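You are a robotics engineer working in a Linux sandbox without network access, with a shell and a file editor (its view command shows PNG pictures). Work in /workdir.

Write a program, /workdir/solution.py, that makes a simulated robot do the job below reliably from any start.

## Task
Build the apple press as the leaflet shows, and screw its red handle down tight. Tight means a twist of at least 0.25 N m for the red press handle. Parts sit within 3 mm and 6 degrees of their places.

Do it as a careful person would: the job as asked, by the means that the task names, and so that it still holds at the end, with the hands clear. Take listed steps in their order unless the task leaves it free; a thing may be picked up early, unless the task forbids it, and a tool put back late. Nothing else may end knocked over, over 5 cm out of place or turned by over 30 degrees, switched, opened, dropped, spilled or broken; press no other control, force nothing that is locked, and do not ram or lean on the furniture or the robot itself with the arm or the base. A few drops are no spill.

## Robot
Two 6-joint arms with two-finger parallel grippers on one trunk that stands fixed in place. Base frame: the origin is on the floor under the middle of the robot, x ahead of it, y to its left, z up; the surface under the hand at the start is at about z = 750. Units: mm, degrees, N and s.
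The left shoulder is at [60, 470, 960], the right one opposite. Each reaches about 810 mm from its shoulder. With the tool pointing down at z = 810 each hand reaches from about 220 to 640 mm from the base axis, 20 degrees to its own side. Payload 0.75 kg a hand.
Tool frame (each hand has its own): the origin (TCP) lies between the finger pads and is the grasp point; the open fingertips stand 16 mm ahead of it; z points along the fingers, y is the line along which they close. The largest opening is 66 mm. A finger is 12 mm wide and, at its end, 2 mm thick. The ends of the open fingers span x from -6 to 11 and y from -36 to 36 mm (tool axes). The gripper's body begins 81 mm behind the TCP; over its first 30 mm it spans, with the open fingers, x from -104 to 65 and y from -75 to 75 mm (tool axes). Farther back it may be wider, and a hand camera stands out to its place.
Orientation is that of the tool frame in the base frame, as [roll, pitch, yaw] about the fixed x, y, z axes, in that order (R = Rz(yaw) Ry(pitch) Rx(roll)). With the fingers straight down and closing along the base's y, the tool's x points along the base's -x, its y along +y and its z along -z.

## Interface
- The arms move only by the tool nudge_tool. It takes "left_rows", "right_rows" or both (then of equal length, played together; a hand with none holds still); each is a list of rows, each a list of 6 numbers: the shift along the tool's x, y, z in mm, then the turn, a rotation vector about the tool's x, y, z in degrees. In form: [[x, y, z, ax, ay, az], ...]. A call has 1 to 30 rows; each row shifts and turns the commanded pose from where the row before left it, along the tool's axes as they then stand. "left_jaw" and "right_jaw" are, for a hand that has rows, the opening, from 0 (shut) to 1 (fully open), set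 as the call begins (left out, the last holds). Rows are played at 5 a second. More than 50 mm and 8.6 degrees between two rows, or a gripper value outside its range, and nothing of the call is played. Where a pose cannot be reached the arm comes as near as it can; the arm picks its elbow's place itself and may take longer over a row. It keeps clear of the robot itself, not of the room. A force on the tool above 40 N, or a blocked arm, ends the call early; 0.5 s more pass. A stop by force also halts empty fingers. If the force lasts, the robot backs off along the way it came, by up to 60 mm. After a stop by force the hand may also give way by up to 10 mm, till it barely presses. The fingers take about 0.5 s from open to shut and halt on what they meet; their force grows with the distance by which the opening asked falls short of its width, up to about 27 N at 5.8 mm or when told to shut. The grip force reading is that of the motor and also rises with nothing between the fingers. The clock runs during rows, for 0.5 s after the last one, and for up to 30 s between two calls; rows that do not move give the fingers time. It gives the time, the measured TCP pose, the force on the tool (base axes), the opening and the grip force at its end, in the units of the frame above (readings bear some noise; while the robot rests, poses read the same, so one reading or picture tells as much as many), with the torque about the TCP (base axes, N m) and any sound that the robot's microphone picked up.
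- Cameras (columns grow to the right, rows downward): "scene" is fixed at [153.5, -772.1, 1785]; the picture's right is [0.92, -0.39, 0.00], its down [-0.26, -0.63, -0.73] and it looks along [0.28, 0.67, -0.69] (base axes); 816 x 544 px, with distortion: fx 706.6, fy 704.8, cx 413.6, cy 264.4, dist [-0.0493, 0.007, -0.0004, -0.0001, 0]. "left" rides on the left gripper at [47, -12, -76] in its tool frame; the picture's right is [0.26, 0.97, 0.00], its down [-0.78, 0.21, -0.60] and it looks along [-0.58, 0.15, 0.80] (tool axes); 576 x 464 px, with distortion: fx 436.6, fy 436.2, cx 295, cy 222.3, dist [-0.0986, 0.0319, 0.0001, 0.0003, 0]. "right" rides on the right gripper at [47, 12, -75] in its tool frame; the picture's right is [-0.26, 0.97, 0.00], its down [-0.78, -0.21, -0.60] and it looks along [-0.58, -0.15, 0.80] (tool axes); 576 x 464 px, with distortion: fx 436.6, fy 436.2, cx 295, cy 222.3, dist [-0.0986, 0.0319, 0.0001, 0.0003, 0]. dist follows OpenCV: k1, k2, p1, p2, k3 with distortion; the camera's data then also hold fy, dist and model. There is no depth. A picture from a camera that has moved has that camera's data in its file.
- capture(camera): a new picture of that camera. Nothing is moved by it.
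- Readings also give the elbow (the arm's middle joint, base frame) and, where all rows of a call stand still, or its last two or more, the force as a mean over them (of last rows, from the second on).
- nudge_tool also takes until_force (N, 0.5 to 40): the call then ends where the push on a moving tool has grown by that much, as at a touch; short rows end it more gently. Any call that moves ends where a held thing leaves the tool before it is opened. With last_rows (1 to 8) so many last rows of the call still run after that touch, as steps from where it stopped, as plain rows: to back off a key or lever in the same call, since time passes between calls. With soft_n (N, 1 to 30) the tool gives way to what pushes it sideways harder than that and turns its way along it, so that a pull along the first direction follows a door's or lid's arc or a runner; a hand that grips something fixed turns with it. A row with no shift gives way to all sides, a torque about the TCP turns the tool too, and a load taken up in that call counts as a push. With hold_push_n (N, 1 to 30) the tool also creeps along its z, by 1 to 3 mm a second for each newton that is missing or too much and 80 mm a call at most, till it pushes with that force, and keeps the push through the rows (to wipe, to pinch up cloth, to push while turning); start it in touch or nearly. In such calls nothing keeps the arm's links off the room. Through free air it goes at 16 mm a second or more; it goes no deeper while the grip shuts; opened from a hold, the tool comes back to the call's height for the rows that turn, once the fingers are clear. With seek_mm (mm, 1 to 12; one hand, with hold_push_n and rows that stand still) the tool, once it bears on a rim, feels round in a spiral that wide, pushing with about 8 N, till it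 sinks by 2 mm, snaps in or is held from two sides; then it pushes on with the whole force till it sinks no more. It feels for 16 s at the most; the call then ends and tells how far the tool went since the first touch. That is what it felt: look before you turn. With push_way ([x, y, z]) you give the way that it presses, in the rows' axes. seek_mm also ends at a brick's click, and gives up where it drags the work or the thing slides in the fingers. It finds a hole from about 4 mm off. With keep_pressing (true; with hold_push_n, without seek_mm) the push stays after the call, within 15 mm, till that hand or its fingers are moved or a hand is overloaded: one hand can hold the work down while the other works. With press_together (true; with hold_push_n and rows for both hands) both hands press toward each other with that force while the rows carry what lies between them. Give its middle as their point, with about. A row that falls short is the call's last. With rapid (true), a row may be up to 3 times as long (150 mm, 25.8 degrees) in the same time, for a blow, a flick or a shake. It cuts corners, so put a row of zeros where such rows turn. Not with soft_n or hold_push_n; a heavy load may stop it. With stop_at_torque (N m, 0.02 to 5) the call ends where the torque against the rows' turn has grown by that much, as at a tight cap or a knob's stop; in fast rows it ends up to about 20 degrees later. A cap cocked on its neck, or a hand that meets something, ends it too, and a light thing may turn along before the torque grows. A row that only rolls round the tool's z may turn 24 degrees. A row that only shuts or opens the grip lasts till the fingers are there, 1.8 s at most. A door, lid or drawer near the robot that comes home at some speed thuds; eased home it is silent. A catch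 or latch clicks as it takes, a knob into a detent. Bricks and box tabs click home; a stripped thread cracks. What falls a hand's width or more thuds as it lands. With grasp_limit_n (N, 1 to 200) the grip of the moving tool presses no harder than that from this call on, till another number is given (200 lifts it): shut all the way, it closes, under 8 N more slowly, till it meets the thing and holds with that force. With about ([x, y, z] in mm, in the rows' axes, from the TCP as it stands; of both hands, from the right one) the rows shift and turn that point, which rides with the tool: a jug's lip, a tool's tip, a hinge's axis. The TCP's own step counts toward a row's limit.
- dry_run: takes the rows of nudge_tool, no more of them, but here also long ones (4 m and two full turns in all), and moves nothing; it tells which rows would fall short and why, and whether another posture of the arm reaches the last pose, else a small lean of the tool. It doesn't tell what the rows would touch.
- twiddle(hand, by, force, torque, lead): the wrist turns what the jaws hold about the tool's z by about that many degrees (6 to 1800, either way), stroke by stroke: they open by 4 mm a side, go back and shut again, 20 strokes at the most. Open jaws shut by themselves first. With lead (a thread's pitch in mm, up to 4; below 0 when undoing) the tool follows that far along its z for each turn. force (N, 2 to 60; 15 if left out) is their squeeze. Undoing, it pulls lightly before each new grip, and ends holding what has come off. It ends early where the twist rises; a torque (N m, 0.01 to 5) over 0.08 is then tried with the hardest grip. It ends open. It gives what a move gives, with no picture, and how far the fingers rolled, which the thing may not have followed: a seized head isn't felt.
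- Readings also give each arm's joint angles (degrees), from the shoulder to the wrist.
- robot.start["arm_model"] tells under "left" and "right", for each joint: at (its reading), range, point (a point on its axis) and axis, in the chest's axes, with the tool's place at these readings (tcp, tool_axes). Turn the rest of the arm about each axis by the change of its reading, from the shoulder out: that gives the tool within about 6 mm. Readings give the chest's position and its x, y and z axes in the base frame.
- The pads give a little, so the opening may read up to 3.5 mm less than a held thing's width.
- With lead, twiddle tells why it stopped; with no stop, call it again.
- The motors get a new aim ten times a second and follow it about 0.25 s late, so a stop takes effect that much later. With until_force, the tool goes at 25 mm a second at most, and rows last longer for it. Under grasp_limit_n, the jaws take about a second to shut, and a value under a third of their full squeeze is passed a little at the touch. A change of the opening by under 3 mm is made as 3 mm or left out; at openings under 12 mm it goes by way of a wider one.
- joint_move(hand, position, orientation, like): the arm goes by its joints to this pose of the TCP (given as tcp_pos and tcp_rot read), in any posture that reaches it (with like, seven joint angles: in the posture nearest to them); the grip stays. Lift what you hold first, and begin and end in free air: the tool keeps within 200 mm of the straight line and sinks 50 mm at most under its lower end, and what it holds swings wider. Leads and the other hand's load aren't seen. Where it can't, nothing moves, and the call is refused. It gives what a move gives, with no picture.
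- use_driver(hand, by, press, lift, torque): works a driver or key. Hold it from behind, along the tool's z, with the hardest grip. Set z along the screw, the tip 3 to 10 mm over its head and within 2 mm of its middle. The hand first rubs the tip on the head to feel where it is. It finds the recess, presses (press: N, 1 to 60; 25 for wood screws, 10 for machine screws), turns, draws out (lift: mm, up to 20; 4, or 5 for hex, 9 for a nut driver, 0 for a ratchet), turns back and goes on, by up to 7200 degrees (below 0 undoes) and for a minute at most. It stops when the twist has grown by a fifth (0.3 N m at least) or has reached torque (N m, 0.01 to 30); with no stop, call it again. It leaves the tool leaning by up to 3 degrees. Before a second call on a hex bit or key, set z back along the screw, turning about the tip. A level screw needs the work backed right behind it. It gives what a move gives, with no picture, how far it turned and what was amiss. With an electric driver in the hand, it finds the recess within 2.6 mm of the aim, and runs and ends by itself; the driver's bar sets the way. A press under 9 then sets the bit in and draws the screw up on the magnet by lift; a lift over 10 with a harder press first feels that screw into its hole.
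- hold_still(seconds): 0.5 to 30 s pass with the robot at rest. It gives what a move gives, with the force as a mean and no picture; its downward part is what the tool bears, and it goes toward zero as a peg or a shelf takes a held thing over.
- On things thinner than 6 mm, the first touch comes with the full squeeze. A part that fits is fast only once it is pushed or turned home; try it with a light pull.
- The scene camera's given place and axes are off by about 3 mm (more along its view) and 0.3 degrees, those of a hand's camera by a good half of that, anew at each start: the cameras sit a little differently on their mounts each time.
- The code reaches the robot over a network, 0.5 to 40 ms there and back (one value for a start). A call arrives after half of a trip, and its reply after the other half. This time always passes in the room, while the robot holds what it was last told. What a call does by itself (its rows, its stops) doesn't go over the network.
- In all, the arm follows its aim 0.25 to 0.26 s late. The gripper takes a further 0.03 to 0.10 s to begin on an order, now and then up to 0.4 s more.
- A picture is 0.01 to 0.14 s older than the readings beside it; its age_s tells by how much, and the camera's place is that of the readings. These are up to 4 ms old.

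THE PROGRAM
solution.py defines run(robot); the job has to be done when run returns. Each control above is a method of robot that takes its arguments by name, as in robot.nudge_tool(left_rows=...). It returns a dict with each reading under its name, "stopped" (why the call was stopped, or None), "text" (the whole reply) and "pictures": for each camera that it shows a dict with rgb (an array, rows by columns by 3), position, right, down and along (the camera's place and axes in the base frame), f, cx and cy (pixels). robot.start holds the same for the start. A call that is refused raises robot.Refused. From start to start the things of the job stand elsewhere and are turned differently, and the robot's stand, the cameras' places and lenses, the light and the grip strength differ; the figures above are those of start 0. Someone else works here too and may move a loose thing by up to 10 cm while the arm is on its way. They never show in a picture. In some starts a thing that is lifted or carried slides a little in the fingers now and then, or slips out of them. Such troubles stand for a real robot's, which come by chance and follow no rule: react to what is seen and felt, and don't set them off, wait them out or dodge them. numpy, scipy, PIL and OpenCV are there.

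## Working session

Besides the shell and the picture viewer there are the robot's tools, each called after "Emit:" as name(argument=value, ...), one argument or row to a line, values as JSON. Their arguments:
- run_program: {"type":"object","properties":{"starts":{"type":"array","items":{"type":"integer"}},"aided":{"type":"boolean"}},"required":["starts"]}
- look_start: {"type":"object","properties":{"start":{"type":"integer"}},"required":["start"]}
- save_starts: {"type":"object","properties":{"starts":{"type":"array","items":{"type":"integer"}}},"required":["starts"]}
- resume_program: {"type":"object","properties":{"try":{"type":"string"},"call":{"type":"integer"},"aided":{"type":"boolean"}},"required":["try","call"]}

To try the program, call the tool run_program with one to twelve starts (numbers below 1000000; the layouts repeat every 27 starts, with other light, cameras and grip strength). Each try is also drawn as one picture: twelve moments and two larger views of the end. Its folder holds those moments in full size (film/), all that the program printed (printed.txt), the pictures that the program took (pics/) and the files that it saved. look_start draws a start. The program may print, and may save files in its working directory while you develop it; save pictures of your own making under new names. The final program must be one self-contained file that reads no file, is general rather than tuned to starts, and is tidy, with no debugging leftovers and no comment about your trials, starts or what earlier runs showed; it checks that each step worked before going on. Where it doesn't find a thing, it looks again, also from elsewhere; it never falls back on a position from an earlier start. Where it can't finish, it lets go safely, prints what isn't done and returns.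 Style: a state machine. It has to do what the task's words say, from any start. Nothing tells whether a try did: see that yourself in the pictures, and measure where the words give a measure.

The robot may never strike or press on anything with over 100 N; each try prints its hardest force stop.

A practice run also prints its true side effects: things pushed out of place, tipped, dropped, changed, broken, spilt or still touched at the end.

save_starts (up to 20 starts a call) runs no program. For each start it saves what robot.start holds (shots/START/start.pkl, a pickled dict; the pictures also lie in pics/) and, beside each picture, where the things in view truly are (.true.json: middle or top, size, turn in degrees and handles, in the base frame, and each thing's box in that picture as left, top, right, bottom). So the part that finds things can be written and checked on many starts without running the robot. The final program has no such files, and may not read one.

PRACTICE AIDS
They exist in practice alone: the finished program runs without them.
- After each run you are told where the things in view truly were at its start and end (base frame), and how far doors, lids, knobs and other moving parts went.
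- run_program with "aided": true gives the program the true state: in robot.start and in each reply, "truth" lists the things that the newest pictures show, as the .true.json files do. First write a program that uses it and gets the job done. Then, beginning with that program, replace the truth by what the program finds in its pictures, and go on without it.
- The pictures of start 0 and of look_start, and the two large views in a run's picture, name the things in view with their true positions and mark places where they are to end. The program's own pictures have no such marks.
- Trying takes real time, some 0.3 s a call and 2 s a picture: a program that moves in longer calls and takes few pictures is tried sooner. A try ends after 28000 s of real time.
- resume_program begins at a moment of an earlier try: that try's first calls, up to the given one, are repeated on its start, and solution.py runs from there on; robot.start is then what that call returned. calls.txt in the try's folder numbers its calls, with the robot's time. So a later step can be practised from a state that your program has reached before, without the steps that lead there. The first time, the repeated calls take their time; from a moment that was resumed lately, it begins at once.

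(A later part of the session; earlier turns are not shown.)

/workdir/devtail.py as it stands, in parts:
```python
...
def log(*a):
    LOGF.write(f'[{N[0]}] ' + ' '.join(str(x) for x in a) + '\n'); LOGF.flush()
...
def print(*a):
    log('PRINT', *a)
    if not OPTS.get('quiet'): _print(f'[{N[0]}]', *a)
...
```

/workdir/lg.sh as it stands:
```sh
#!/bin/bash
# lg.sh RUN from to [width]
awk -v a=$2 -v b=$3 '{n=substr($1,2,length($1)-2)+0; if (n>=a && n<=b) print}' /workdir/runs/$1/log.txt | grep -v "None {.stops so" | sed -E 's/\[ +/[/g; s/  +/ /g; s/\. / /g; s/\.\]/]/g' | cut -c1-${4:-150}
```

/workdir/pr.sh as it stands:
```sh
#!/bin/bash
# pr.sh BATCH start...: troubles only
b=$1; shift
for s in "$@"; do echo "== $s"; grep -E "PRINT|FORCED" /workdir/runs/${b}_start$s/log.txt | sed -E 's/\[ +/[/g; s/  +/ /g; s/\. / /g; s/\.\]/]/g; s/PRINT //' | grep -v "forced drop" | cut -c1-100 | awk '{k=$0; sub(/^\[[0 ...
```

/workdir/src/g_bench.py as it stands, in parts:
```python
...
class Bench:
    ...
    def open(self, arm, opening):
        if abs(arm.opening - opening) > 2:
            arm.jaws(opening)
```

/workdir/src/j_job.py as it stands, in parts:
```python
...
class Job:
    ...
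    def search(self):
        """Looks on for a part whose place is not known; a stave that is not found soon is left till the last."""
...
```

```bash
cd /workdir; ./pr.sh 028 91 92 93 94 95 96 97 98 99 100 101 102 | cut -c1-150
```

```text
== 91
[621] approach: the hoop is not where it was
[947] The press is built and its handle is tight.
== 92
[100] carry: the left arm was stopped: stopped in row 6 (left hand): the held thing left the tool; t
[872] grasp: the washer has left the fingers
[1093] The press is built and its handle is tight.
== 93
[523] lower: the stave is held up 17 mm over its place
[915] The press is built and its handle is tight.
== 94
[946] The press is built and its handle is tight.
== 95
[81] lower: the pan is held up 24 mm over its place
[113] check: the pan is not in its place
[153] lower: the pan is held up 27 mm over its place
[154] lower: the left arm cannot follow a straight line here
   (x2)
[175] check: the pan is not in its place
   (x2)
[334] lower: the floor is held up 138 mm over its place
   (x10)
[620] lower: the left arm was stopped: stopped in row 2 (left hand): the held thing left the tool; t
[704] search: the floor is not found
[706] Not in place: floor, stave, stave, stave, stave, stave, stave, stave, stave, stave, stave, sta
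[706] The handle is not screwed tight.
== 96
[249] lower: the stave is held up 15 mm over its place
   (x2)
[886] grasp: the piston has left the fingers
[1134] The press is built and its handle is tight.
== 97
[317] lower: the stave is held up 17 mm over its place
   (x3)
[1114] The press is built and its handle is tight.
== 98
[950] stroke: the handle is not seen on the spindle
[1098] The press is built and its handle is tight.
== 99
[347] lower: the stave is held up 10 mm over its place
[973] The press is built and its handle is tight.
== 100
[220] lower: the stave is held up 13 mm over its place
[1002] The press is built and its handle is tight.
== 101
[774] approach: the handle is not where it was
[976] The press is built and its handle is tight.
== 102
[119] check: the pan is not in its place
[270] approach: no free way for the left arm
[1137] The press is built and its handle is tight.
```

View /workdir/runs/028_start95/film.png

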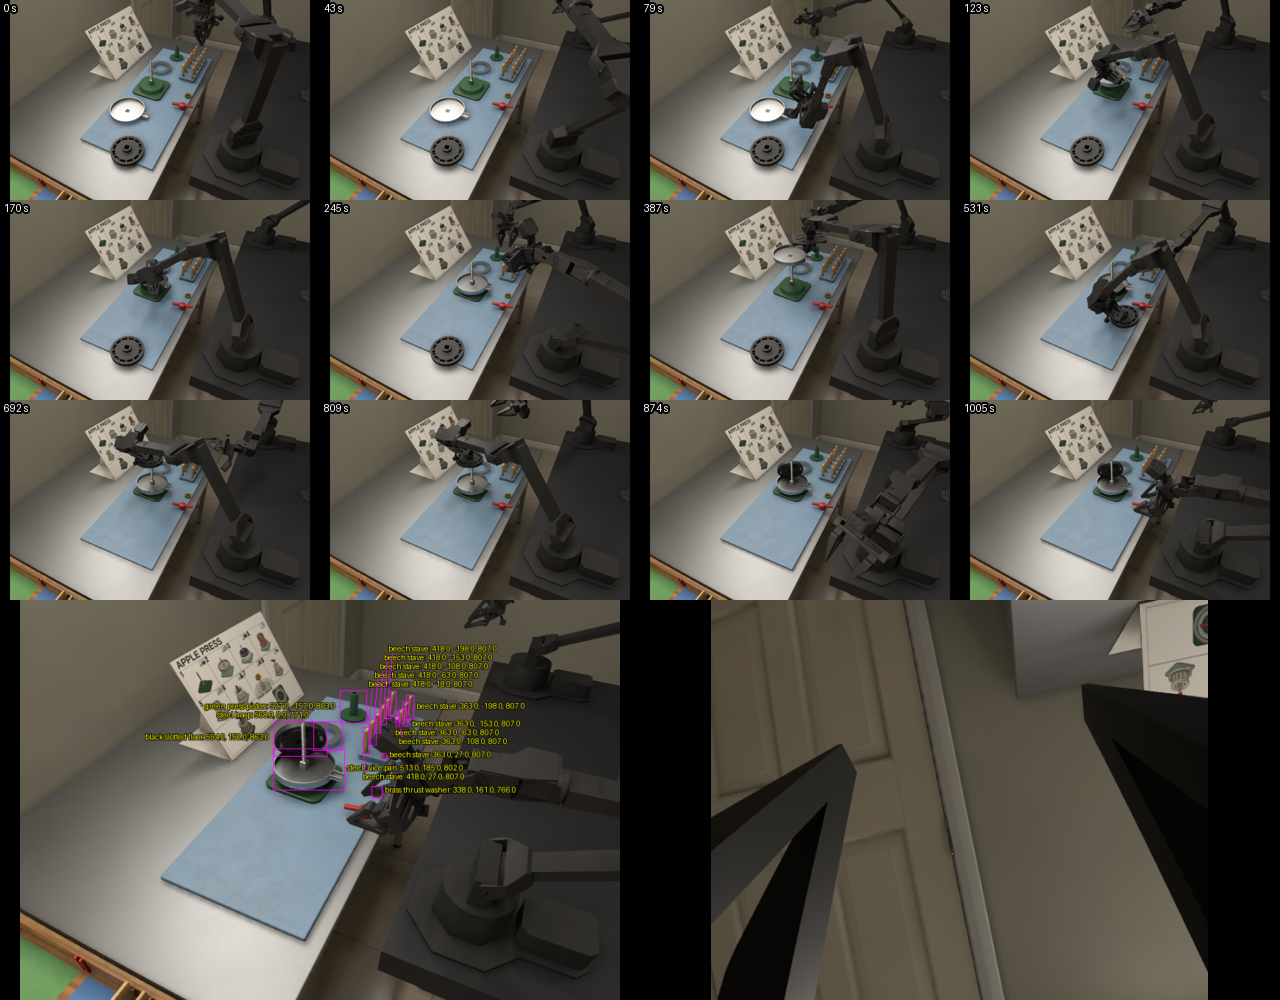

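```bash
cd /workdir && ./lg.sh 028_start95 42 125 170
```

```text
[42] swing r [16 53 60 -91 -78 -94] miss [0.2 -0.2 0.1 -0.2 -0.1 0.3] w65.9
[43] swing r [19 50 62 -74 -65 -103] miss [-0 0 -0.1 -0.3 0.1 -0.1] w65.9
[44] swing r [22 46 64 -58 -51 -112] miss [-0 0.2 -0.1 0.1 -0.3 -0.1] w65.9
[45] swing r [26 43 67 -42 -37 -121] miss [-0 0 -0.1 -0.2 0.1 0.4] w65.9
[46] swing r [29 39 69 -26 -24 -130] miss [0 -0.1 0.2 0.4 0.1 -0.3] w65.9
[47] swing r [39 29 76 23 17 -156] miss [0.1 0 -0 -1.4 0.1 1.1] w65.9
[49] see r stand n457 s0.78 u9 d430 OK off [-2.1 1.7 -0.7 -0.2 -0.2 0.1] sd [1.3 1.4 1.3 0.3 0.3 0.3]
[49] left [1.67 0.22 0.07 -3.65 -0.67 1.08] [0.12 0.21 0.2 0.08 0.08 0.21] [1.25 0.09 1.53 0.16 0.05 0.02]
[49] right [-0.89 -0.18 -0.17 2.34 -0.65 0.04] [0.1 0.25 0.26 0.1 0.09 0.24] [2.39 -1.07 -2.18 -0.01 -0.08 -0.09]
[49] cpu 7
[49] == choose seated 0 t 84.8
[49] == inspect seated 0 t 84.8
[50] swing l [-6 19 151 15 -69 -148] miss [0.3 -0.1 0.2 0.1 0.2 -0.1] w65.9
[52] see l stand n147 s0.90 u5 d322 OK off [-0.9 -0.9 1.6 0 0.1 -0.1] sd [1.1 0.8 1.1 0.2 0.3 0.3]
[52] see l floor n25 s0.90 u1 d268 OK off [0.3 -0.2 0.2 0.2 0 0.1] sd [1.5 1.3 0.9 0.3 0.3 0.4]
[52] found l pan n387 s0.81 [561.6 380.7 759.3] yaw -179.8 tilt 0.0
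[52] == found seated 0 t 88.0
[52] == plan seated 0 t 88.0
[52] move left pan at [562 381 759] w4 lean 32 merit 7.2 final True rest 0 to [538 179 789] [5 44 83 -27 74 -43] [-18 41 83 -34 67 -62]
[52] == approach seated 0 t 88.0
[53] swing l [1 -9 108 -5 6 -96] miss [0 0.2 0.1 -0.6 -0.2 0.4] w65.9
[54] swing l [8 42 78 -25 81 -44] miss [-0 -0.2 0.4 0.3 -0.2 -0.6] w65.9
[56] see l pan n112 s0.94 u3 d165 OK off [1.9 -1.3 -1.1 -0.1 -0.2 -0 ] sd [1.3 1.1 0.9 0.3 0.3 0.3]
[56] see l floor n64 s0.77 u5 d212 OK off [-0.4 -0.6 0.4 0.2 -0.5 0.4] sd [0.7 0.6 0.8 0.3 0.3 0.4]
[56] == grasp seated 0 t 98.5
[57] jaws l 40.0 -> 40.0
[58] glide l miss [-0.1 -0.3 -0.5] [0.2 0.1 -0.4] F [0 0 1] w40.0
[59] glide l miss [-0.3 0.3 -0.8] [-0.3 0.3 -0.1] F [1 0 2] w40.0
[60] jaws l 0.0 -> 3.2
[61] glide l miss [0.9 -0.5 3.6] [-0.4 0 0.3] F [0 0 -5] w3.2
[61] == carry seated 0 t 105.7
[61] follow l pan n12 from [496 424 822] to [472 224 974] zmax 976 xmin 472
[62] == post seated 0 t 109.7
[63] swing r [47 31 71 -12 18 -118] miss [-0.2 0.1 -0.2 1.8 0.1 -1.8] w65.9
[63] == align seated 0 t 111.9
[65] see r stand n324 s0.75 u4 d402 OK off [0.2 0.7 -1.5 -0.2 -0.2 -0.1] sd [0.8 1.2 0.9 0.3 0.2 0.3]
[65] see r pan n346 s0.79 u2 d270 OK off [2 2.7 1.5 -0.9 0.1 -1.9] sd [5.9 5.2 9.6 5.5 6.5 5 ]
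[66] glide l miss [-1.1 -0.6 -1 ] [0.1 0.4 -0 ] F [6 -2 -3] w3.2
[66] == lower seated 0 t 114.3
[67] glide l miss [-0.1 -0.3 0.2] [-0.1 0.1 0.2] F [0 0 0] w3.2
[68] glide l miss [-0.4 0.5 -0.8] [-0.1 0.1 0.4] F [0 0 0] w3.2
[69] glide l miss [0.7 0.4 0.6] [-0 -0 0] F [1 1 0] w3.2
[70] glide l miss [-0.1 0 -0.2] [0.1 0 0.3] F [0 -1 -1] w3.2
[71] glide l miss [-0.7 -2.2 0.8] [0 -0.2 -0 ] F [0 0 0] w3.2
[73] see r stand n133 s0.64 u9 d401 OK off [-0.8 1 0 0.2 0.1 -0.1] sd [0.4 0.9 0.7 0.3 0.2 0.2]
[73] see r pan n390 s0.82 u7 d343 OK off [-0.8 1.2 0.5 -0.1 -0 0 ] sd [0.5 0.8 0.8 0.4 0.3 0.4]
[73] height 42.8
[73] == lower seated 0 t 122.7
[74] glide l miss [-0.9 -0.8 0.2] [-0.3 0.1 -0.2] F [0 0 0] w3.2
[75] glide l miss [-1.2 1.4 -3.1] [0.4 0.1 -0.6] F [-3 0 -1] w3.2
[76] glide l miss [-1.3 0.7 -1.2] [0.2 0.4 0.1] F [3 -2 -5] w3.2
[77] glide l miss [-0.9 0.1 -0.1] [-0.1 0.2 -0.2] F [3 -1 -4] w3.2
[78] glide l miss [0.6 -0.8 1.6] [-0.4 -0.1 -0.4] F [-4 2 4] w3.2
[79] glide l miss [-1.4 -1 1.9] [-0.1 -0.7 -1.7] push3 F [-3 0 8] w5.0
[81] see r stand n127 s0.69 u3 d401 OK off [-0.3 0.9 -0.1 0.2 0.1 -0.1] sd [0.4 0.8 0.6 0.3 0.2 0.2]
[81] found r pan n373 s0.78 [538 177 813.2] yaw -179.0 tilt 14.9
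[81] shifted pan [-4.7 -0.5 21.8 5.5 12.9 2.7]
[81] PRINT lower: the pan is held up 24 mm over its place
[81] == recover seated 0 t 130.9
[81] == persist seated 0 t 130.9
[82] jaws l 0.0 -> 5.0
[82] == lower seated 0 t 132.1
[83] glide l miss [4.1 -4.1 -5.7] [0.5 -0.8 0.9] F [2 -5 -13] w3.2
[84] glide l miss [1.7 -0.5 -3.2] [0 0.2 0.8] F [17 -11 -16] w3.2
[85] glide l miss [0.8 0.8 -2.4] [0.1 0.4 0.4] F [17 -11 -16] w3.2
[86] glide l miss [-0 1.2 -1.9] [0.2 0.4 0.4] F [18 -11 -15] w3.2
[87] glide l miss [-0.8 1.6 -1.4] [0.2 0.4 0.4] F [20 -10 -14] w3.2
[89] see r stand n159 s0.38 u18 d398 BAD off [-0 -2.6 1.1 -0.4 -0.3 -0.2] sd [0.4 0.8 0.6 0.3 0.2 0.2]
[89] see r pan n355 s0.82 u15 d366 OK off [6.8 -1.5 -17.7 -5.4 -12.3 -2.3] sd [5.9 5.5 9.5 5 6.7 5.2]
[89] shifted pan [6.2 -0.8 -17.4 -5.3 -12.2 -2.3]
[90] glide l miss [-4.8 2.5 6.5] [-0.2 -0.6 -1.4] F [6 -2 -4] w3.2
[91] glide l miss [-1.7 0.7 0.4] [-0 -0 -0.9] F [-8 4 1] w3.2
[92] glide l miss [-1.6 0.6 0 ] [-0 0.1 -0.8] F [-8 5 1] w3.2
[93] glide l miss [-1.5 0.6 -0.1] [-0 0.1 -0.7] F [-11 6 2] w3.2
[94] glide l miss [-1.5 0.4 -0.6] [0.1 0.2 -0.5] F [-11 7 3] w3.2
[95] glide l miss [-1.7 1.6 1.7] [0.2 -0.1 -1.1] F [-10 7 8] w3.6
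[96] glide l miss [-1.4 -3.1 -0 ] [-0.3 -1.3 -2.2] push3 F [-8 4 9] w7.9
[98] see r stand n124 s0.37 u6 d401 BAD off [0.1 1.7 -0.4 0.3 0 -0 ] sd [0.4 0.8 0.6 0.3 0.2 0.2]
[98] see r pan n329 s0.16 u4 d371 BAD off [0.6 -0 0.1 -0.3 -0.4 0.5] sd [0.5 0.9 0.9 0.4 0.3 0.4]
[98] height 1.5
[98] == release seated 0 t 147.6
[99] glide l miss [-0.5 -1.4 0.3] [-0.4 -0.5 -0.9] F [-7 5 3] w7.9
[100] jaws l 13.0 -> 13.7
[101] glide l miss [2.7 -0.7 2.8] [0.2 -0.2 0.1] F [0 -1 -2] w13.0
[101] == check seated 0 t 152.4
[103] see r stand n134 s0.33 u13 d401 BAD off [1 2 -0.7 0.3 -0.5 -0.3] sd [0.4 0.8 0.6 0.3 0.2 0.2]
[103] found r pan n380 s0.68 [531.3 180 817.8] yaw -179.8 tilt 14.6
[103] shifted pan [5.5 -0.4 28.8 -13.6 5.6 0 ]
[104] swing l [0 -64 156 0 38 0] miss [-0 0.2 0 0.4 -1.1 -0.7] w13.0
[105] swing r [69 41 81 51 -24 75] miss [-0.2 0.1 -0.1 1 -0.2 -1.1] w65.9
[107] see r stand n147 s0.32 u13 d343 BAD off [-1.7 -1.7 -1.6 -0.1 0.4 -0.2] sd [1.2 0.7 1.2 0.2 0.3 0.3]
[107] see r pan n385 s0.34 u16 d317 BAD off [-2.5 -0.1 14 -6.4 2.8 -0.1] sd [1.4 1.2 5.1 3 3 3 ]
[108] swing r [30 -55 145 52 -24 74] miss [0.3 0.1 0 1.1 -0 -0.8] w65.9
[109] swing l [-6 -27 111 56 -12 -84] miss [-0 -0.1 0.2 -0.3 0.1 -0.3] w13.0
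[110] swing l [-12 27 105 111 -60 -168] miss [0.1 -0.1 0.1 -0.4 0 0.6] w13.0
[111] jaws l 66.0 -> 65.9
[113] see l stand n128 s0.34 u6 d236 BAD off [-0.2 0.1 1.4 0 -0.2 0.1] sd [0.8 0.7 0.6 0.3 0.3 0.2]
[113] see l pan n380 s0.26 u12 d204 BAD off [0.8 -2.1 12.9 -2.6 1.1 2.9] sd [1.2 1.2 5 3 3 3 ]
[113] PRINT check: the pan is not in its place
[113] == recover seated 0 t 170.4
[113] == inspect seated 0 t 170.4
[115] see l stand n106 s0.37 u10 d237 BAD off [0.2 -1.2 0.9 -0.6 -0.3 -0.5] sd [0.8 0.7 0.6 0.3 0.3 0.2]
[115] see l hoop n134 s0.85 u1 d361 OK off [0.2 -0.3 -0.1 -0.1 0.2 -0.3] sd [1.4 1.7 1 0.3 0.3 8 ]
[115] see l handle nothing
[115] see l pan n382 s0.24 u9 d205 BAD off [1.2 -2 11 -2.7 -0.7 0 ] sd [1.2 1.1 5 3 3 3 ]
[115] found l pan n389 s0.76 [531 181.5 816.3] yaw 161.6 tilt 16.1
[115] cpu 7
[115] == inspect seated 0 t 172.0
[116] swing l [-12 11 105 111 -60 -168] miss [-0 -0.2 -0.1 0 0.1 -0.3] w65.9
[117] swing l [-65 40 73 67 71 151] miss [-0.1 0.1 -0 0.3 0 -0.5] w65.9
[119] see l stand n189 s0.36 u17 d330 BAD off [0.8 2 2.1 0 0.1 0 ] sd [0.8 1.1 0.9 0.3 0.2 0.3]
[119] see l hoop n56 s0.99 u1 d291 OK off [-0.5 -0.4 -0.2 0 -0.2 -3.8] sd [0.9 1.2 1 0.3 0.3 7.8]
[119] see l handle nothing
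[119] see l pan n400 s0.77 u1 d289 OK off [0.4 0.4 0.5 0 0.2 -0.1] sd [0.7 0.6 0.8 0.4 0.3 0.3]
[119] == found seated 0 t 186.3
[119] == plan seated 0 t 186.3
[119] move left pan at [531 181 816] w4 lean 32 merit 6.8 final True rest 0 to [537 180 789] [-44 33 94 20 31 -6] [-41 36 92 17 21 -26]
[119] == approach seated 0 t 186.3
[120] swing l [-45 20 92 15 45 -1] miss [0.1 0 -0.4 -0.2 -0.1 0.5] w65.9
[121] swing l [-45 26 97 18 34 -6] miss [-0.1 0.1 0.1 0.5 0 -0.7] w65.9
[123] see l pan n142 s0.77 u12 d168 OK off [-0.4 1.8 1 -0 0 -0.1] sd [0.8 0.6 0.7 0.3 0.3 0.3]
[123] see l hoop n174 s0.94 u2 d292 OK off [-0.6 -0.1 -0.3 0 0.2 -0.2] sd [0.7 0.5 0.6 0.3 0.3 1.4]
[123] see l handle nothing
[123] == grasp seated 0 t 194.2
[124] jaws l 40.0 -> 40.0
[125] glide l miss [-1.6 0.8 -1 ] [0.1 -0.1 -0.4] F [-3 2 2] w40.0
```

```bash
cd /workdir && ./lg.sh 028_start102 84 150 170 | grep -v swing
```

```text
[85] == post seated 0 t 154.9
[87] == align seated 0 t 160.0
[89] see r stand n306 s0.81 u3 d416 OK off [-0.1 1.2 -0.1 0.3 -0.2 0 ] sd [1.2 1 1.1 0.3 0.3 0.2]
[89] see r pan n346 s0.80 u3 d258 OK off [1.4 3.3 -0 -0.6 -0.6 -2.6] sd [5.9 5.2 9.6 5.5 6.5 5 ]
[90] glide l miss [0.4 -0.7 1.9] [-0.3 0.1 0.4] F [8 -3 -3] w3.3
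[90] == lower seated 0 t 162.4
[91] glide l miss [0.5 1.1 -0.9] [0.1 0 0.2] F [0 0 0] w3.3
[92] glide l miss [-0.4 0.3 -4.3] [0.2 0.2 0.3] F [2 0 -1] w3.3
[93] glide l miss [-0.3 -1 -1.7] [0.1 -0.1 -0.1] F [-7 2 -4] w3.3
[94] glide l miss [0 -0.1 -1.3] [-0.2 0.1 0.1] F [1 0 0] w3.3
[95] glide l miss [-1.4 -0.3 -0.6] [-0.2 -0.2 -0.1] F [0 0 -1] w3.3
[96] glide l miss [0.3 1 -0.6] [0.2 0.2 -0.2] F [0 0 -1] w3.3
[97] glide l miss [0.2 0.6 -0.4] [0.2 0.2 0.3] F [0 1 0] w3.3
[99] see r stand n163 s0.77 u3 d417 OK off [0.4 0.7 -0.8 0.2 -0.3 -0 ] sd [0.6 0.7 0.8 0.3 0.2 0.2]
[99] see r pan n355 s0.81 u1 d356 OK off [-0.3 0.3 0.1 -0.2 -0 0.1] sd [0.6 0.7 0.9 0.4 0.3 0.3]
[99] height 41.5
[99] == lower seated 0 t 172.9
[100] glide l miss [0.3 -0.4 0.4] [-0.2 -0.1 -0.2] F [0 -1 -1] w3.3
[101] glide l miss [0.2 -0.3 1.4] [-0.2 -0.2 -0.2] F [1 0 0] w3.3
[102] glide l miss [-0.5 -1.2 3.3] [-0.2 -1.6 -2 ] push3 F [-4 2 8] w5.9
[103] glide l miss [-0.6 -0.1 2.8] [-0 -1 -1.6] push3 F [-6 2 7] w4.6
[105] see r stand n165 s0.74 u3 d417 OK off [0.5 0.8 -0.6 0.3 -0.2 -0 ] sd [0.5 0.7 0.7 0.3 0.2 0.2]
[105] see r pan n352 s0.33 u19 d382 BAD off [0.3 1.7 3.1 -0.1 -0.1 0.5] sd [0.5 0.6 0.8 0.3 0.3 0.3]
[105] height 3.9
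[105] == release seated 0 t 179.8
[106] glide l miss [-0.3 -0.1 1.1] [-0.2 -0.1 -0.4] F [-2 2 3] w4.6
[107] jaws l 13.0 -> 12.5
[108] glide l miss [1.5 1.8 0.4] [0.6 -0.6 -0.4] F [0 0 -2] w12.5
[108] == check seated 0 t 184.7
[110] see r stand n178 s0.73 u3 d416 OK off [0.2 0.3 -0.1 0.3 -0.2 0 ] sd [0.5 0.7 0.7 0.3 0.2 0.2]
[110] found r pan n389 s0.85 [580.2 131.3 812.7] yaw 179.7 tilt 12.3
[110] shifted pan [-0.2 0.8 22.5 4.2 11.6 -0.8]
[114] see r stand n164 s0.70 u7 d343 OK off [0.6 0.9 0 -0.1 0 -0.2] sd [0.9 0.6 0.9 0.2 0.3 0.3]
[114] found r pan n393 s0.80 [579.5 131.5 812.3] yaw 179.6 tilt 12.3
[114] shifted pan [0.2 0.5 22 4.5 11.5 -0.9]
[117] jaws l 66.0 -> 66.0
[119] see l stand n98 s0.66 u7 d237 OK off [0.4 -1.2 -0.2 -0.2 0.1 0.2] sd [0.8 0.7 0.7 0.3 0.3 0.2]
[119] see l pan n369 s0.34 u4 d212 BAD off [0.1 1.1 6.1 -0.3 3.4 -0.3] sd [1.1 1.1 5 3 3 3 ]
[119] PRINT check: the pan is not in its place
[119] == recover seated 0 t 202.4
[119] == inspect seated 0 t 202.4
[121] see l stand n98 s0.65 u3 d237 OK off [0.7 -0.6 -0.5 -0.1 -0 0.1] sd [0.5 0.5 0.4 0.2 0.2 0.2]
[121] see l hoop n126 s0.64 u2 d350 OK off [0.8 -0.8 -1 0.2 -0 1.9] sd [1.3 1.7 0.7 0.3 0.3 8 ]
[121] see l handle n49 s0.94 u10 d196 OK off [-0 1.5 0.2 0.3 -0.5 0.6] sd [0.6 0.7 0.5 0.3 0.3 0.5]
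[121] see l pan n369 s0.35 u4 d211 BAD off [-0.1 -0.2 6.6 -1 3.8 1.1] sd [1.1 1.1 5 3 3 3 ]
[121] found l pan n377 s0.75 [579.8 131.8 813.1] yaw -179.1 tilt 12.5
[121] cpu 9
[121] == inspect seated 0 t 204.2
[125] see l stand n134 s0.90 u5 d337 OK off [0.8 1.4 -0.9 0.5 -0.2 0.1] sd [0.9 1 0.8 0.3 0.3 0.2]
[125] see l hoop n68 s0.97 u1 d325 OK off [0.4 -0.1 0.1 -0 -0 4.4] sd [0.6 0.8 0.8 0.3 0.3 5.1]
[125] see l handle n19 s0.71 u2 d330 OK off [-0.3 0.4 -0 0 0 0.3] sd [0.4 0.5 0.7 0.3 0.3 0.3]
[125] see l pan n397 s0.81 u3 d288 OK off [-0.3 0.7 -0 -0.2 -0 -0.3] sd [0.3 0.5 0.7 0.4 0.3 0.3]
[125] == found seated 0 t 218.7
[125] == plan seated 0 t 218.7
[125] move left pan at [580 132 813] w4 lean 32 merit 6.7 final True rest 0 to [580 132 791] [-22 43 78 -38 58 -59] [-22 51 62 -33 74 -71]
[125] == approach seated 0 t 218.7
[129] see l pan n89 s0.86 u1 d167 OK off [0.1 0.2 -0.3 -0.2 -0 -0 ] sd [0.5 0.5 0.7 0.3 0.3 0.2]
[129] see l hoop nothing
[129] see l handle n33 s0.93 u3 d206 OK off [-0.3 0.4 -0.4 0.2 0.2 0.2] sd [0.4 0.4 0.7 0.3 0.3 0.2]
[129] == grasp seated 0 t 225.3
[130] jaws l 40.0 -> 39.9
[131] glide l miss [-0.8 -1.6 -1.1] [-0.2 0 -0.4] F [0 0 2] w39.9
[132] glide l miss [-1.6 -0.7 -1.5] [-0 0.2 0 ] F [-3 2 1] w39.9
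[133] glide l miss [-1.3 -0.9 -1 ] [-0 0.2 -0 ] F [-4 2 0] w39.9
[134] jaws l 0.0 -> 3.3
[135] glide l miss [-0.3 -0.6 0.7] [-0.1 0.5 1 ] F [2 0 -5] w3.0
[135] == carry seated 0 t 233.6
[135] follow l pan n7 from [512 175 855] to [515 175 976] zmax 976 xmin 515
[136] == post seated 0 t 236.2
[137] == align seated 0 t 240.1
[139] see r stand n313 s0.77 u2 d415 OK off [0.3 0.5 0.3 0.2 -0.2 0 ] sd [0.8 1.1 1 0.3 0.2 0.2]
[139] see r pan n330 s0.80 u3 d258 OK off [1.8 3 -1.7 -2 -1 -3.4] sd [5.9 5.2 9.6 5.5 6.5 5 ]
[139] shifted pan [2.3 2.7 -1.9 -1.9 -1 -3.4]
[140] glide l miss [0.2 0.4 1.5] [-0.1 0.1 0.2] F [8 -3 -2] w3.0
[140] == lower seated 0 t 242.5
[141] glide l miss [0.3 0.4 -0.6] [-0.1 0.1 0.5] F [1 0 -1] w3.0
[142] glide l miss [1.3 -0.1 1.7] [-0.2 -0 -0 ] F [-5 3 -3] w3.0
[143] glide l miss [1.6 -0.2 1.8] [-0.2 -0.1 0 ] F [2 -2 -4] w3.0
[144] glide l miss [1.6 -0.2 2 ] [-0.2 -0.1 0 ] F [5 -2 -2] w3.0
[145] glide l miss [0.3 0.7 -2.8] [0.3 0.2 0.1] F [8 -3 -3] w3.0
[146] glide l miss [-1.8 -0.7 -1.6] [0 0 -0] F [0 -1 -1] w3.0
[147] glide l miss [-0.7 0.7 -1.4] [0.2 0.1 0.1] F [1 0 0] w3.0
[148] glide l miss [1 0.5 -1.9] [0.2 0.1 0.2] F [0 0 0] w3.0
[149] glide l miss [-0.9 1.2 -0.4] [0.1 0.1 -0 ] F [1 0 -1] w3.0
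```

```bash
cd /workdir && python3 - <<'E'
import glob,re
# last leg of pan / floor lowering
for f in sorted(glob.glob('runs/02[3458]*/log.txt')):
    L=open(f).read().split('\n'); part=None; out={}
    for i,l in enumerate(L):
        a=re.search(r'move (\w+) (\w+) at .* lean (\d+) .*final (\w+)',l)
        if a: part=a.group(2) if a.group(4)=='True' else None; lean=a.group(3)
        if part in('pan','floor') and 'push3' in l and part not in out:
            out[part]=1
            Fs=[re.search(r'F \[(.*?)\]',x).group(1).split() for x in L[i-4:i+1] if 'glide' in x]
            nxt=[x for x in L[i+1:i+9] if 'height' in x or 'held up' in x or 'shifted' in x]
            pl=next((x for x in L[i+1:i+40] if 'placed' in x),'')
            print(f[5:16],part,lean,' | '.join(','.join(x) for x in Fs),l.split()[-1],'::',re.sub(r'\[\d+\]|PRINT lower: the| +',' ',' '.join(nxt))[:60],re.sub(r' +',' ',pl[pl.find('placed')+6:]))
E
```

```text
023_start66 pan 52 1,0,0 | 1,0,0 | 0,-1,8 w2.7 ::   height 0.8  [ 0.3 0.7 1.4 -0. -0.2 -0.1]
023_start66 floor 46 0,0,0 | -5,1,12 | -4,3,12 | 2,-4,-3 | -3,5,6 w35.5 ::   height 1.1  [ 0.5 -0.8 1.2 0.2 0.1 0.4]
023_start67 pan 52 -4,1,4 | -8,6,6 | 2,-5,-3 | 7,-8,-6 | 0,2,10 w2.5 ::   height 1.6  [-0.3 0.8 1.3 -0.1 -0.1 2.1]
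023_start67 floor 46 -5,1,-2 | 5,-2,-4 | 5,-3,-4 | 2,0,-1 | 3,-3,10 w35.3 ::   height 0.8  [-0.7 0. 0.6 -0.2 -0. 0. ]
023_start68 pan 52 5,-2,-3 | 6,0,-5 | -1,0,-1 | -3,3,9 w2.4 ::   height -1.4  [-0.4 0.5 0.8 -0. 0.2 -0.2]
023_start68 floor 46 0,0,0 | -4,3,6 | -3,3,7 | -7,3,0 | -3,1,12 w35.3 ::   height -0.2  [-0.3 -0.2 -0.1 -0.3 0. -0.6]
023_start70 pan 52 -10,8,6 | -11,6,8 | -4,0,1 | -1,-4,-3 | -3,2,14 w2.3 ::   height 2.7  [ 0.2 0.2 1.1 -0.2 -0.2 -2.2]
023_start70 floor 46 0,-2,0 | 0,0,0 | -2,2,9 w35.2 ::   height 1.3  [ 0.2 -0.3 1. -0.1 -0.2 0.2]
023_start71 pan 52 -1,0,-1 | -3,2,0 | -5,2,0 | -1,1,6 w2.6 ::   height 0.4  [ 0.4 0.4 0.9 -0. -0. -0.1]
023_start71 floor 46 1,0,0 | 4,-6,-4 | 0,-1,0 | -1,0,8 w35.1 ::   height 0.4  [ 0.1 -0.6 0.7 -0.4 -0.2 0.2]
023_start72 pan 52 2,-1,-1 | -3,2,-1 | 1,0,-1 | 1,1,0 | -6,2,8 w2.9 ::   height 1.1  [ 0.4 0.4 0.9 -0.1 -0.2 -0.9]
023_start72 floor 46 1,0,0 | 1,1,0 | -2,0,10 w35.3 ::   height 1.3  [-0.2 -0.4 0.9 -0.1 0.2 -0.1]
023_start73 pan 52 0,0,0 | -1,0,-1 | -5,2,0 | -3,-1,8 w2.6 ::   height 1.8  [ 0.2 0.4 1.7 -0.4 -0.2 -0.5]
023_start73 floor 46 0,0,-1 | -5,2,-2 | 7,-2,-4 | -2,1,0 | 0,0,12 w35.3 ::   height 0.8  [-0.3 -0.2 0.8 -0.2 0.1 0. ]
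023_start74 pan 52 -1,0,-1 | 6,-2,-5 | -3,1,-1 | -4,2,8 w2.7 ::   height 0.3  [-0.1 0.5 0.6 -0.1 -0. -0.3]
023_start74 floor 46 0,1,0 | 0,0,-1 | 1,-1,9 w35.2 ::   height -0.3  [-0.3 0.1 0.1 -0.3 0.2 0.4]
023_start75 pan 42 0,0,-2 | -1,2,3 | -7,3,2 | -2,0,5 w4.8 ::   height 3.8  [ 0.5 0.3 0.5 -0.2 0. 0.1]
023_start75 floor 46 -5,2,-1 | -2,1,-1 | 4,-2,-4 | -1,0,0 | 2,-2,10 w35.2 ::   height -0.0  [-0.6 0. 0.3 -0.5 0.1 -0.1]
023_start76 pan 52 1,0,0 | -4,4,6 | -4,4,5 | -2,0,0 | 2,-1,10 w2.4 ::   height 0.6  [-0.3 0.4 1.2 -0.3 0.3 -1. ]
023_start76 floor 46 -1,2,-1 | -1,2,-1 | 4,-5,-4 | 1,0,-1 | 0,-2,11 w35.2 ::   height 1.1  [ 0.4 -0.7 1.2 0.1 0. 0.2]
023_start77 pan 42 1,1,-1 | -2,2,4 | -6,3,4 | -5,2,7 w4.7 ::   height 2.9 
023_start78 pan 52 -2,3,-1 | -2,1,-1 | -3,3,7 w2.6 ::   height 1.5  [-0.6 0.8 1.5 -0.1 -0.1 0.5]
023_start78 floor 46 0,0,0 | 1,-1,0 | -2,4,-1 | 1,-1,0 | 3,-3,6 w35.4 ::   height -0.1  [-0.2 0.1 0.1 0.1 0.2 0.3]
024_start12 pan 52 1,0,0 | -2,1,2 | 0,1,9 w2.5 ::   height 2.4  [-0.4 0.6 1.3 -0. 0. 2.1]
024_start12 floor 46 -1,0,-4 | -1,3,0 | -4,2,8 | -2,1,8 | -12,7,36 w35.4 ::   shifted floor [-4.2 -0.8 3.8 -1.4 5.8 3.5]     floor is he 
024_start25 pan 42 0,-1,0 | -2,4,-2 | -2,3,-1 | 1,-1,-1 | 1,0,9 w3.2 ::   height 1.9  [-0.5 0. 0.8 -0.2 0. -0.1]
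024_start25 floor 46 0,-1,0 | 0,-1,-1 | 0,2,10 w35.2 ::   height 0.8  [-0.1 0.6 1. 0.1 0.1 0.1]
024_start26 pan 42 -1,0,-1 | 3,-2,-4 | 2,-1,-1 | -5,2,8 w3.2 ::   height 2.3  [-0.1 0.9 1. 0.2 -0. -0.4]
024_start26 floor 46 0,-1,-1 | 0,-1,-1 | 0,0,8 w35.3 ::   height 0.7  [-0.3 0.4 1.1 0.4 0.2 0.3]
025_start79 pan 32 -4,4,-1 | -3,5,-2 | 0,-1,1 | 0,0,9 w3.1 ::   height 1.0  [-0.5 0.4 0.1 0.1 0.3 -0.2]
025_start79 floor 52 1,0,0 | -4,3,0 | -2,-1,9 w35.2 ::   height 0.8  [-0.1 0.4 0.5 -0.1 0.3 -0.2]
025_start80 pan 32 1,0,-1 | 1,0,-1 | 0,0,8 w3.2 ::   height 3.8  [ 0.2 0.4 1.3 0.1 -0.2 -0.6]
025_start80 floor 46 0,1,0 | -1,1,-1 | 1,-1,0 | -2,-2,10 w35.2 ::   height 0.7  [-0.2 0.2 0.9 0.1 0.3 -0. ]
025_start81 pan 32 4,-4,-4 | 1,-1,-4 | -1,2,-2 | 0,0,-1 | -2,1,6 w3.3 ::   height 3.0  [-0.5 0.3 1.6 -0.3 0.1 0.1]
025_start81 floor 46 -4,1,-1 | 1,0,0 | 1,-1,10 w35.5 ::   height 1.3  [-0.6 -0.2 1.2 -0.1 0.1 0.2]
025_start82 pan 32 2,0,0 | 1,0,0 | 0,0,14 w3.1 ::   height 3.4  [ 0.3 0.7 1.4 -0.1 -0.1 -0.1]
025_start82 floor 46 1,0,1 | -1,-1,0 | 1,0,12 w35.1 ::   height 0.6  [-0.6 -0.1 1. -0.1 0.1 0.1]
025_start83 pan 32 5,-5,-4 | -1,0,-2 | -3,4,-2 | -2,2,2 | -1,3,8 w5.0 ::   height 1.7  [-0.3 -0.2 22.6 6.8 12. 0.7]
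025_start83 floor 46 1,0,0 | 0,1,1 | 2,-2,6 w35.3 ::   height 0.5  [ 0. 0.5 0.3 -0.2 0.3 0.3]
025_start84 pan 32 0,-1,-2 | 0,-1,-1 | -1,1,8 w3.1 ::   height 1.4  [ 0.6 0.2 1. -0. -0.1 -0.4]
025_start84 floor 46 1,0,0 | -2,0,3 | 0,0,9 w35.0 ::   height 0.4  [-0.2 -0. 0.7 0.1 0.3 -0.1]
025_start85 pan 32 0,0,-1 | -2,0,1 | -1,1,7 w3.4 ::   height 1.4  [-0.1 0.6 0.7 -0.3 -0.1 0.5]
025_start85 floor 46 0,0,-1 | -2,0,4 | -1,1,11 w35.3 ::   height 0.7  [0.6 0.3 0.5 0. 0.2 0.1]
025_start86 pan 32 2,0,-1 | -4,1,-1 | 0,0,2 | 1,0,8 w3.1 ::   height 0.7  [ 0.1 0.5 0.3 0.1 -0.2 0.5]
025_start86 floor 46 -2,1,-1 | -4,1,0 | 0,-3,9 w35.1 ::   height 0.1  [-0.1 -0.4 0.4 -0.4 0.4 0. ]
025_start87 pan 32 2,-1,-1 | -1,1,1 | -2,1,8 w4.8 ::   height 3.3  [ 0.1 0.2 22.3 10.7 8.6 -0.6]
025_start87 floor 46 0,0,-1 | 4,-1,-4 | -1,1,0 | 1,-1,7 w35.3 ::   height 0.6  [-0.9 -0.4 0.9 -0.6 0.3 0.1]
025_start88 pan 32 1,1,-1 | 1,0,-1 | 0,1,4 w3.2 ::   height 1.5  [ 0.2 0.6 1.3 -0.1 -0. -0.3]
025_start88 floor 46 0,0,0 | -2,0,4 | -12,5,28 w35.3 ::   height -1.7  [-0.3 -0.3 1.2 0.1 -0. -1. ]
025_start89 pan 32 0,-1,0 | -2,0,1 | 0,-1,6 w3.1 ::   height 1.9  [-0.1 0.9 1.1 -0. 0.1 -0.4]
025_start90 pan 32 0,0,-2 | 0,0,-2 | 1,-2,-1 | -2,2,5 w3.1 ::   height 0.9  [ 0.3 0.5 1.1 -0.2 0. 0.2]
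025_start90 floor 46 0,0,0 | -1,2,5 | -1,3,8 | -6,2,-1 | 3,-1,14 w35.1 ::   height 1.0  [ 0.4 -0.3 1. -0. -0.1 -0.6]
028_start10 pan 32 0,0,-1 | 6,-3,-4 | 0,1,0 | -3,-1,9 w3.2 ::   height 3.1  [ 0.5 0.5 1.2 -0.2 0.1 -0.9]
028_start10 floor 46 -3,1,-1 | -5,1,-1 | -1,0,-1 | -1,-1,9 w35.2 ::   height 0.9  [-0.5 -0.1 1.1 -0.1 0.1 -0.1]
028_start10 pan 32 0,0,0 | 1,0,-1 | -2,0,7 w3.4 ::   height 1.4  [ 0.1 0.3 1. -0. -0.1 -0.3]
028_start10 floor 46 0,0,-1 | -1,0,0 | 1,1,10 w35.5 ::   height 0.6  [ 0.4 0. 1. 0.1 -0.2 0.1]
028_start10 pan 32 0,-1,-1 | 1,0,0 | -4,2,8 w5.9 ::   height 3.9 
028_start10 floor 46 -2,1,-1 | 0,2,3 | -12,8,25 w35.0 ::   height -0.2  [-0.2 -0.3 0.5 -0.3 0.1 -0.6]
028_start91 pan 32 0,-1,-1 | 2,0,-1 | 0,-1,7 w3.1 ::   height 2.5  [ 0.2 0.6 1.1 -0.2 -0.1 -0. ]
028_start91 floor 46 0,1,0 | 0,-1,0 | -7,4,20 w35.5 ::   height -0.5  [ 0.4 -0.7 0.2 0.1 -0. 0.4]
028_start92 pan 32 -1,4,-2 | 0,-1,0 | -1,2,6 w3.2 ::   height 1.7  [0.2 0.6 0.5 0.1 0.3 1.5]
028_start92 floor 46 1,-1,-1 | 1,0,0 | -2,0,10 w35.4 ::   height 1.0  [-0.3 0.3 1.1 -0.1 0.2 0. ]
028_start93 pan 32 0,0,-1 | 2,0,-1 | 3,0,7 w3.2 ::   height 3.5  [ 0.4 0.3 0.7 -0.1 -0.1 -1. ]
028_start93 floor 46 0,0,0 | 0,0,0 | -1,3,9 w35.4 ::   height 0.1  [-0.1 -0.4 0.5 -0. -0. 0.3]
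028_start94 pan 32 1,-1,0 | 0,0,-1 | 2,0,8 w3.2 ::   height 3.1  [-0. 0.7 0.8 -0.1 -0. 0.4]
028_start94 floor 46 -5,2,-1 | -1,0,-1 | 2,-1,10 w35.4 ::   height 0.6  [ 0.1 -0.3 0.9 -0.3 -0. -0.2]
028_start95 pan 32 -3,0,-1 | 3,-2,-5 | 3,-1,-4 | -4,2,4 | -3,0,8 w5.0 ::   shifted pan [-4.7 -0.5 21.8 5.5 12.9 2.7]     pan is held  
028_start95 floor 46 -1,0,1 | -1,1,1 | -3,1,1 | -1,0,0 | -1,1,14 w35.3 ::   height 0.2  [ 0. 0. -0. 0. 0. 0.]
028_start96 pan 32 0,-1,0 | 1,0,2 | -2,1,6 w2.9 ::   height 1.8  [-0.1 0.5 0.9 -0.2 0.1 -0.3]
028_start96 floor 46 -1,1,0 | -2,2,-1 | 2,0,-1 | 2,-1,8 w35.2 ::   height 0.9  [ 0.2 -0.6 1. 0.1 -0.1 -0.5]
028_start97 pan 32 -2,1,-3 | 0,0,-1 | -2,0,6 w3.0 ::   height 0.7  [-0.1 0.8 0.9 0.1 -0.1 -0.1]
028_start97 floor 46 1,-1,0 | -2,4,-1 | -1,2,-1 | 1,0,10 w35.2 ::   height 0.6  [ 0.5 -0.9 1. -0.1 0. 0.2]
028_start98 pan 32 0,0,0 | 1,-1,-1 | -1,1,0 | 1,0,5 w3.1 ::   height 0.9  [ 0.3 0.4 0.9 0.1 -0.3 -0.2]
028_start98 floor 46 0,-1,0 | -1,0,0 | 2,-1,8 w35.3 ::   height 1.0  [ 0.2 -0.2 0.4 -0.3 -0.3 0.3]
028_start99 pan 32 -1,0,-1 | 0,1,2 | 3,-1,4 w3.1 ::   height 1.4  [ 0.6 0.2 1.1 -0.1 -0.2 0.4]
028_start99 floor 52 1,0,-1 | 6,-2,-4 | -1,0,0 | 2,-2,11 w35.3 ::   height 1.1  [-0.6 -0.3 0.7 -0.4 0.2 -0.2]
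```

```bash
cd /workdir && cat lg.sh; for x in "97 306 326" "93 512 530" "100 208 226"; do set -- $x; echo "== $1"; ./lg.sh 028_start$1 $2 $3 150 | grep -v "swing\|see r pan\|see r stand\|see r rack"; done
```

```text
#!/bin/bash
# lg.sh RUN from to [width]
awk -v a=$2 -v b=$3 '{n=substr($1,2,length($1)-2)+0; if (n>=a && n<=b) print}' /workdir/runs/$1/log.txt | grep -v "None {.stops so" | sed -E 's/\[ +/[/g; s/  +/ /g; s/\. / /g; s/\.\]/]/g' | cut -c1-${4:-150}
== 97
[306] jaws l 66.0 -> 66.0
[306] == align seated 7 t 461.8
[308] see l rack n253 s0.77 u1 d402 OK off [-0.2 0.2 0.7 -0.1 0.1 -0.1] sd [0.9 0.9 1 0.3 0.2 0.3]
[308] see l stave n100 s0.87 u6 d274 OK off [-0.2 8.5 1.7 5.5 0.1 -0.2] sd [1.2 4 1.7 2.5 0.7 3.1]
[308] shifted stave [-0.1 8.3 1.4 5.4 0.1 -0 ]
[308] see l hoop n102 s0.97 u1 d356 OK off [0.1 0.3 -0.2 -0.2 0.1 0 ] sd [0.3 0.7 0.5 0.3 0.2 3 ]
[308] see l handle n56 s0.87 u2 d241 OK off [-0.1 0.8 -0.1 -0.1 -0 -0.1] sd [0.5 0.7 0.4 0.3 0.2 0.4]
[309] glide r miss [1.3 -0.2 -0.6] [0.4 0.2 -0.4] F [-3 -4 -1] w6.9
[309] == lower seated 7 t 464.2
[310] glide r miss [-0.1 -0.9 -1.3] [-0.1 0.2 -0.1] F [2 2 2] w6.9
[311] glide r miss [0.7 0 -0.9] [-0.2 -0.1 0.2] F [-3 -4 0] w6.9
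[312] glide r miss [0.9 2.8 8.2] [0.6 -0.6 0.1] F [1 2 14] w6.9
[313] glide r miss [0.7 4 7.6] [1 -0.7 0.3] F [0 2 16] w6.9
[314] glide r miss [-1.1 3.8 5.6] [1.1 -0.5 0.7] F [4 8 5] w6.9
[315] glide r miss [-1.8 4.9 4.8] [0.9 -0.3 0.5] F [4 8 4] w6.9
[317] see l rack n211 s0.77 u1 d402 OK off [0.1 0.3 0.3 0 0.1 -0 ] sd [0.3 0.8 0.4 0.3 0.2 0.2]
[317] see l stave n104 s0.81 u2 d291 OK off [0.1 0.6 0.2 -0.1 0 4.3] sd [0.5 1.2 0.5 0.9 0.2 3.1]
[317] PRINT lower: the stave is held up 17 mm over its place
[317] == recover seated 7 t 474.1
[317] == persist seated 7 t 474.1
[318] jaws r 0.0 -> 6.9
[318] == lower seated 7 t 475.4
[319] glide r miss [-1.7 -0.2 -4.1] [-0.3 0.3 0.3] F [4 5 0] w6.9
[320] glide r miss [-1.8 -1.5 -2.9] [-0.6 0.5 0.1] F [0 0 -2] w6.9
[321] glide r miss [-0.2 1 -0.9] [-0.1 0.1 0.2] F [2 2 -1] w6.9
[323] see l rack n236 s0.77 u3 d402 OK off [0.3 0.4 0.4 -0 0 -0 ] sd [0.3 0.8 0.4 0.3 0.2 0.2]
[323] see l stave n102 s0.79 u5 d285 OK off [-0.4 7.5 -1.5 3.6 0.2 0.1] sd [1.2 4 1.7 2.6 0.7 3.2]
[323] shifted stave [-0.3 7.2 -1.5 3.6 0.2 0 ]
[324] glide r miss [0.2 -3.1 -5.6] [-0.6 0.2 -0 ] F [-3 -4 1] w6.9
[325] glide r miss [-0.3 0.2 1.3] [-0 0.1 -0.1] F [1 2 -1] w6.9
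[326] glide r miss [0.5 1.2 4.3] [0.3 -0.1 0 ] F [1 2 16] w6.9
== 93
[512] jaws l 66.0 -> 65.8
[512] == align seated 13 t 769.2
[514] see l rack n340 s0.79 u1 d372 OK off [-0.4 0 0.3 0 -0 -0.1] sd [0.8 0.8 0.7 0.3 0.2 0.3]
[514] see l stave n103 s0.82 u4 d286 OK off [-1 -6.7 0.9 -4.3 0.5 -1.4] sd [1.2 4 1.7 2.5 0.7 3.1]
[514] shifted stave [-0.8 -6.5 0.8 -4.2 0.5 -0.1]
[514] see l hoop n43 s0.94 u1 d328 OK off [0.1 0.3 0.1 0.1 0.1 -0.1] sd [0.3 0.7 0.4 0.3 0.2 1.6]
[515] glide r miss [3.4 -2.4 0.5] [-0.3 -0.2 -0.3] F [-2 -6 -1] w6.8
[516] glide r miss [1.3 1.4 0.1] [0.1 0.1 -0.3] F [-3 -6 0] w6.8
[516] == lower seated 13 t 772.4
[517] glide r miss [0.9 0.2 0.6] [0.1 -0 -0.2] F [1 0 1] w6.8
[518] glide r miss [0.4 4.4 6.1] [1 -0.5 0.3] F [2 5 13] w6.8
[519] glide r miss [0 4.2 6 ] [0.9 -0.5 0.3] F [0 5 13] w6.8
[520] glide r miss [0.5 -0.1 5.1] [0.4 -0.2 0.1] F [-1 -4 10] w6.8
[521] glide r miss [2 -0.3 5 ] [0.5 -0.2 -0.1] F [-2 -3 9] w6.8
[523] see l rack n327 s0.79 u1 d372 OK off [-0.1 -0 0.1 0 -0.1 -0.1] sd [0.3 0.7 0.4 0.3 0.2 0.2]
[523] see l stave n99 s0.77 u13 d300 OK off [0.6 -1.7 0.5 -0.1 -0.7 0.7] sd [0.5 1.4 0.5 1 0.2 3.1]
[523] PRINT lower: the stave is held up 17 mm over its place
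[523] == recover seated 13 t 781.7
[523] == persist seated 13 t 781.7
[524] jaws r 0.0 -> 6.8
[524] == lower seated 13 t 783.0
[525] glide r miss [-0.2 -3.3 -3.4] [-0.8 0.4 -0.3] F [-1 1 -2] w6.8
[526] glide r miss [1.2 -0.1 0 ] [-0.1 -0.1 0 ] F [0 -1 -3] w6.8
[527] glide r miss [-1.2 -2.6 -3.3] [-0.4 -0 0.1] F [4 6 -2] w6.8
[528] glide r miss [-1.3 -1.6 -2.9] [-0.4 0.1 0.1] F [-3 -5 0] w6.8
[529] glide r miss [0.2 0.4 -0.9] [-0.4 0.1 0.1] F [-3 -4 0] w6.8
== 100
[209] see r floor n369 s0.74 u3 d343 OK off [-0.6 -0.1 0.3 -0.1 -0 -0.3] sd [0.5 0.4 0.5 0.2 0.3 0.2]
[209] see r stave n104 s0.80 u2 d356 OK off [-0.4 -0.3 -0.4 -0.2 0.3 -0.1] sd [0.9 0.6 0.7 0.3 0.4 3.1]
[209] height 24.5
[209] == lower seated 4 t 309.1
[210] glide l miss [0.9 0.4 -3.3] [-0 0.2 0.2] F [2 0 0] w6.8
[211] glide l miss [-0.8 -0.1 2.7] [-0.4 0.1 -0 ] F [6 -2 -2] w6.8
[212] glide l miss [1.1 -0.4 2.3] [-0.3 -0.3 0.1] F [-4 0 0] w6.8
[213] glide l miss [-2.7 0.3 -4.9] [0.1 0.3 -0.3] F [0 -1 2] w6.8
[214] glide l miss [0.7 -0.1 3.2] [0.1 -0.4 -0.3] F [-5 2 -1] w6.8
[215] glide l miss [1.7 -1.4 5.3] [-0.3 -0.7 0.1] F [0 2 5] w6.8
[216] glide l miss [2.4 -1.3 5.1] [-1 -0.7 0.5] F [1 0 10] w6.8
[217] glide l miss [1.8 -1.7 4.9] [-0.5 -0.1 0.5] F [-7 2 7] w6.8
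[218] glide l miss [-0.5 -1.2 2.2] [-0.2 0.5 0.8] F [-10 2 6] w7.0
[220] see r floor n347 s0.72 u2 d343 OK off [-0.2 -0.4 0.3 -0.1 0 -0.2] sd [0.5 0.4 0.5 0.2 0.3 0.2]
[220] see r stave n66 s0.56 u14 d363 OK off [-0.9 1.2 -0.2 0.7 0.4 3.3] sd [0.8 0.6 0.7 0.3 0.4 3.1]
[220] PRINT lower: the stave is held up 13 mm over its place
[220] == recover seated 4 t 321.8
[220] == persist seated 4 t 321.8
[221] jaws l 0.0 -> 7.0
[221] == lower seated 4 t 323.0
[222] glide l miss [0.5 -1.4 -3.9] [0.2 0 -0.4] F [6 -2 -1] w6.8
[223] glide l miss [-0.2 -1.6 -0.9] [-0 0.2 -0.2] F [8 -3 -1] w6.8
[224] glide l miss [-0.2 -0.7 0.1] [-0 0.1 -0 ] F [9 -2 -1] w6.8
[226] see r floor n346 s0.74 u1 d343 OK off [0 -0 0.3 -0 -0.1 -0 ] sd [0.5 0.3 0.5 0.2 0.3 0.2]
[226] see r stave n103 s0.75 u1 d359 OK off [0.7 1.5 0.1 1 -0 0.6] sd [1.4 4 1.7 2.5 0.8 3.2]
```

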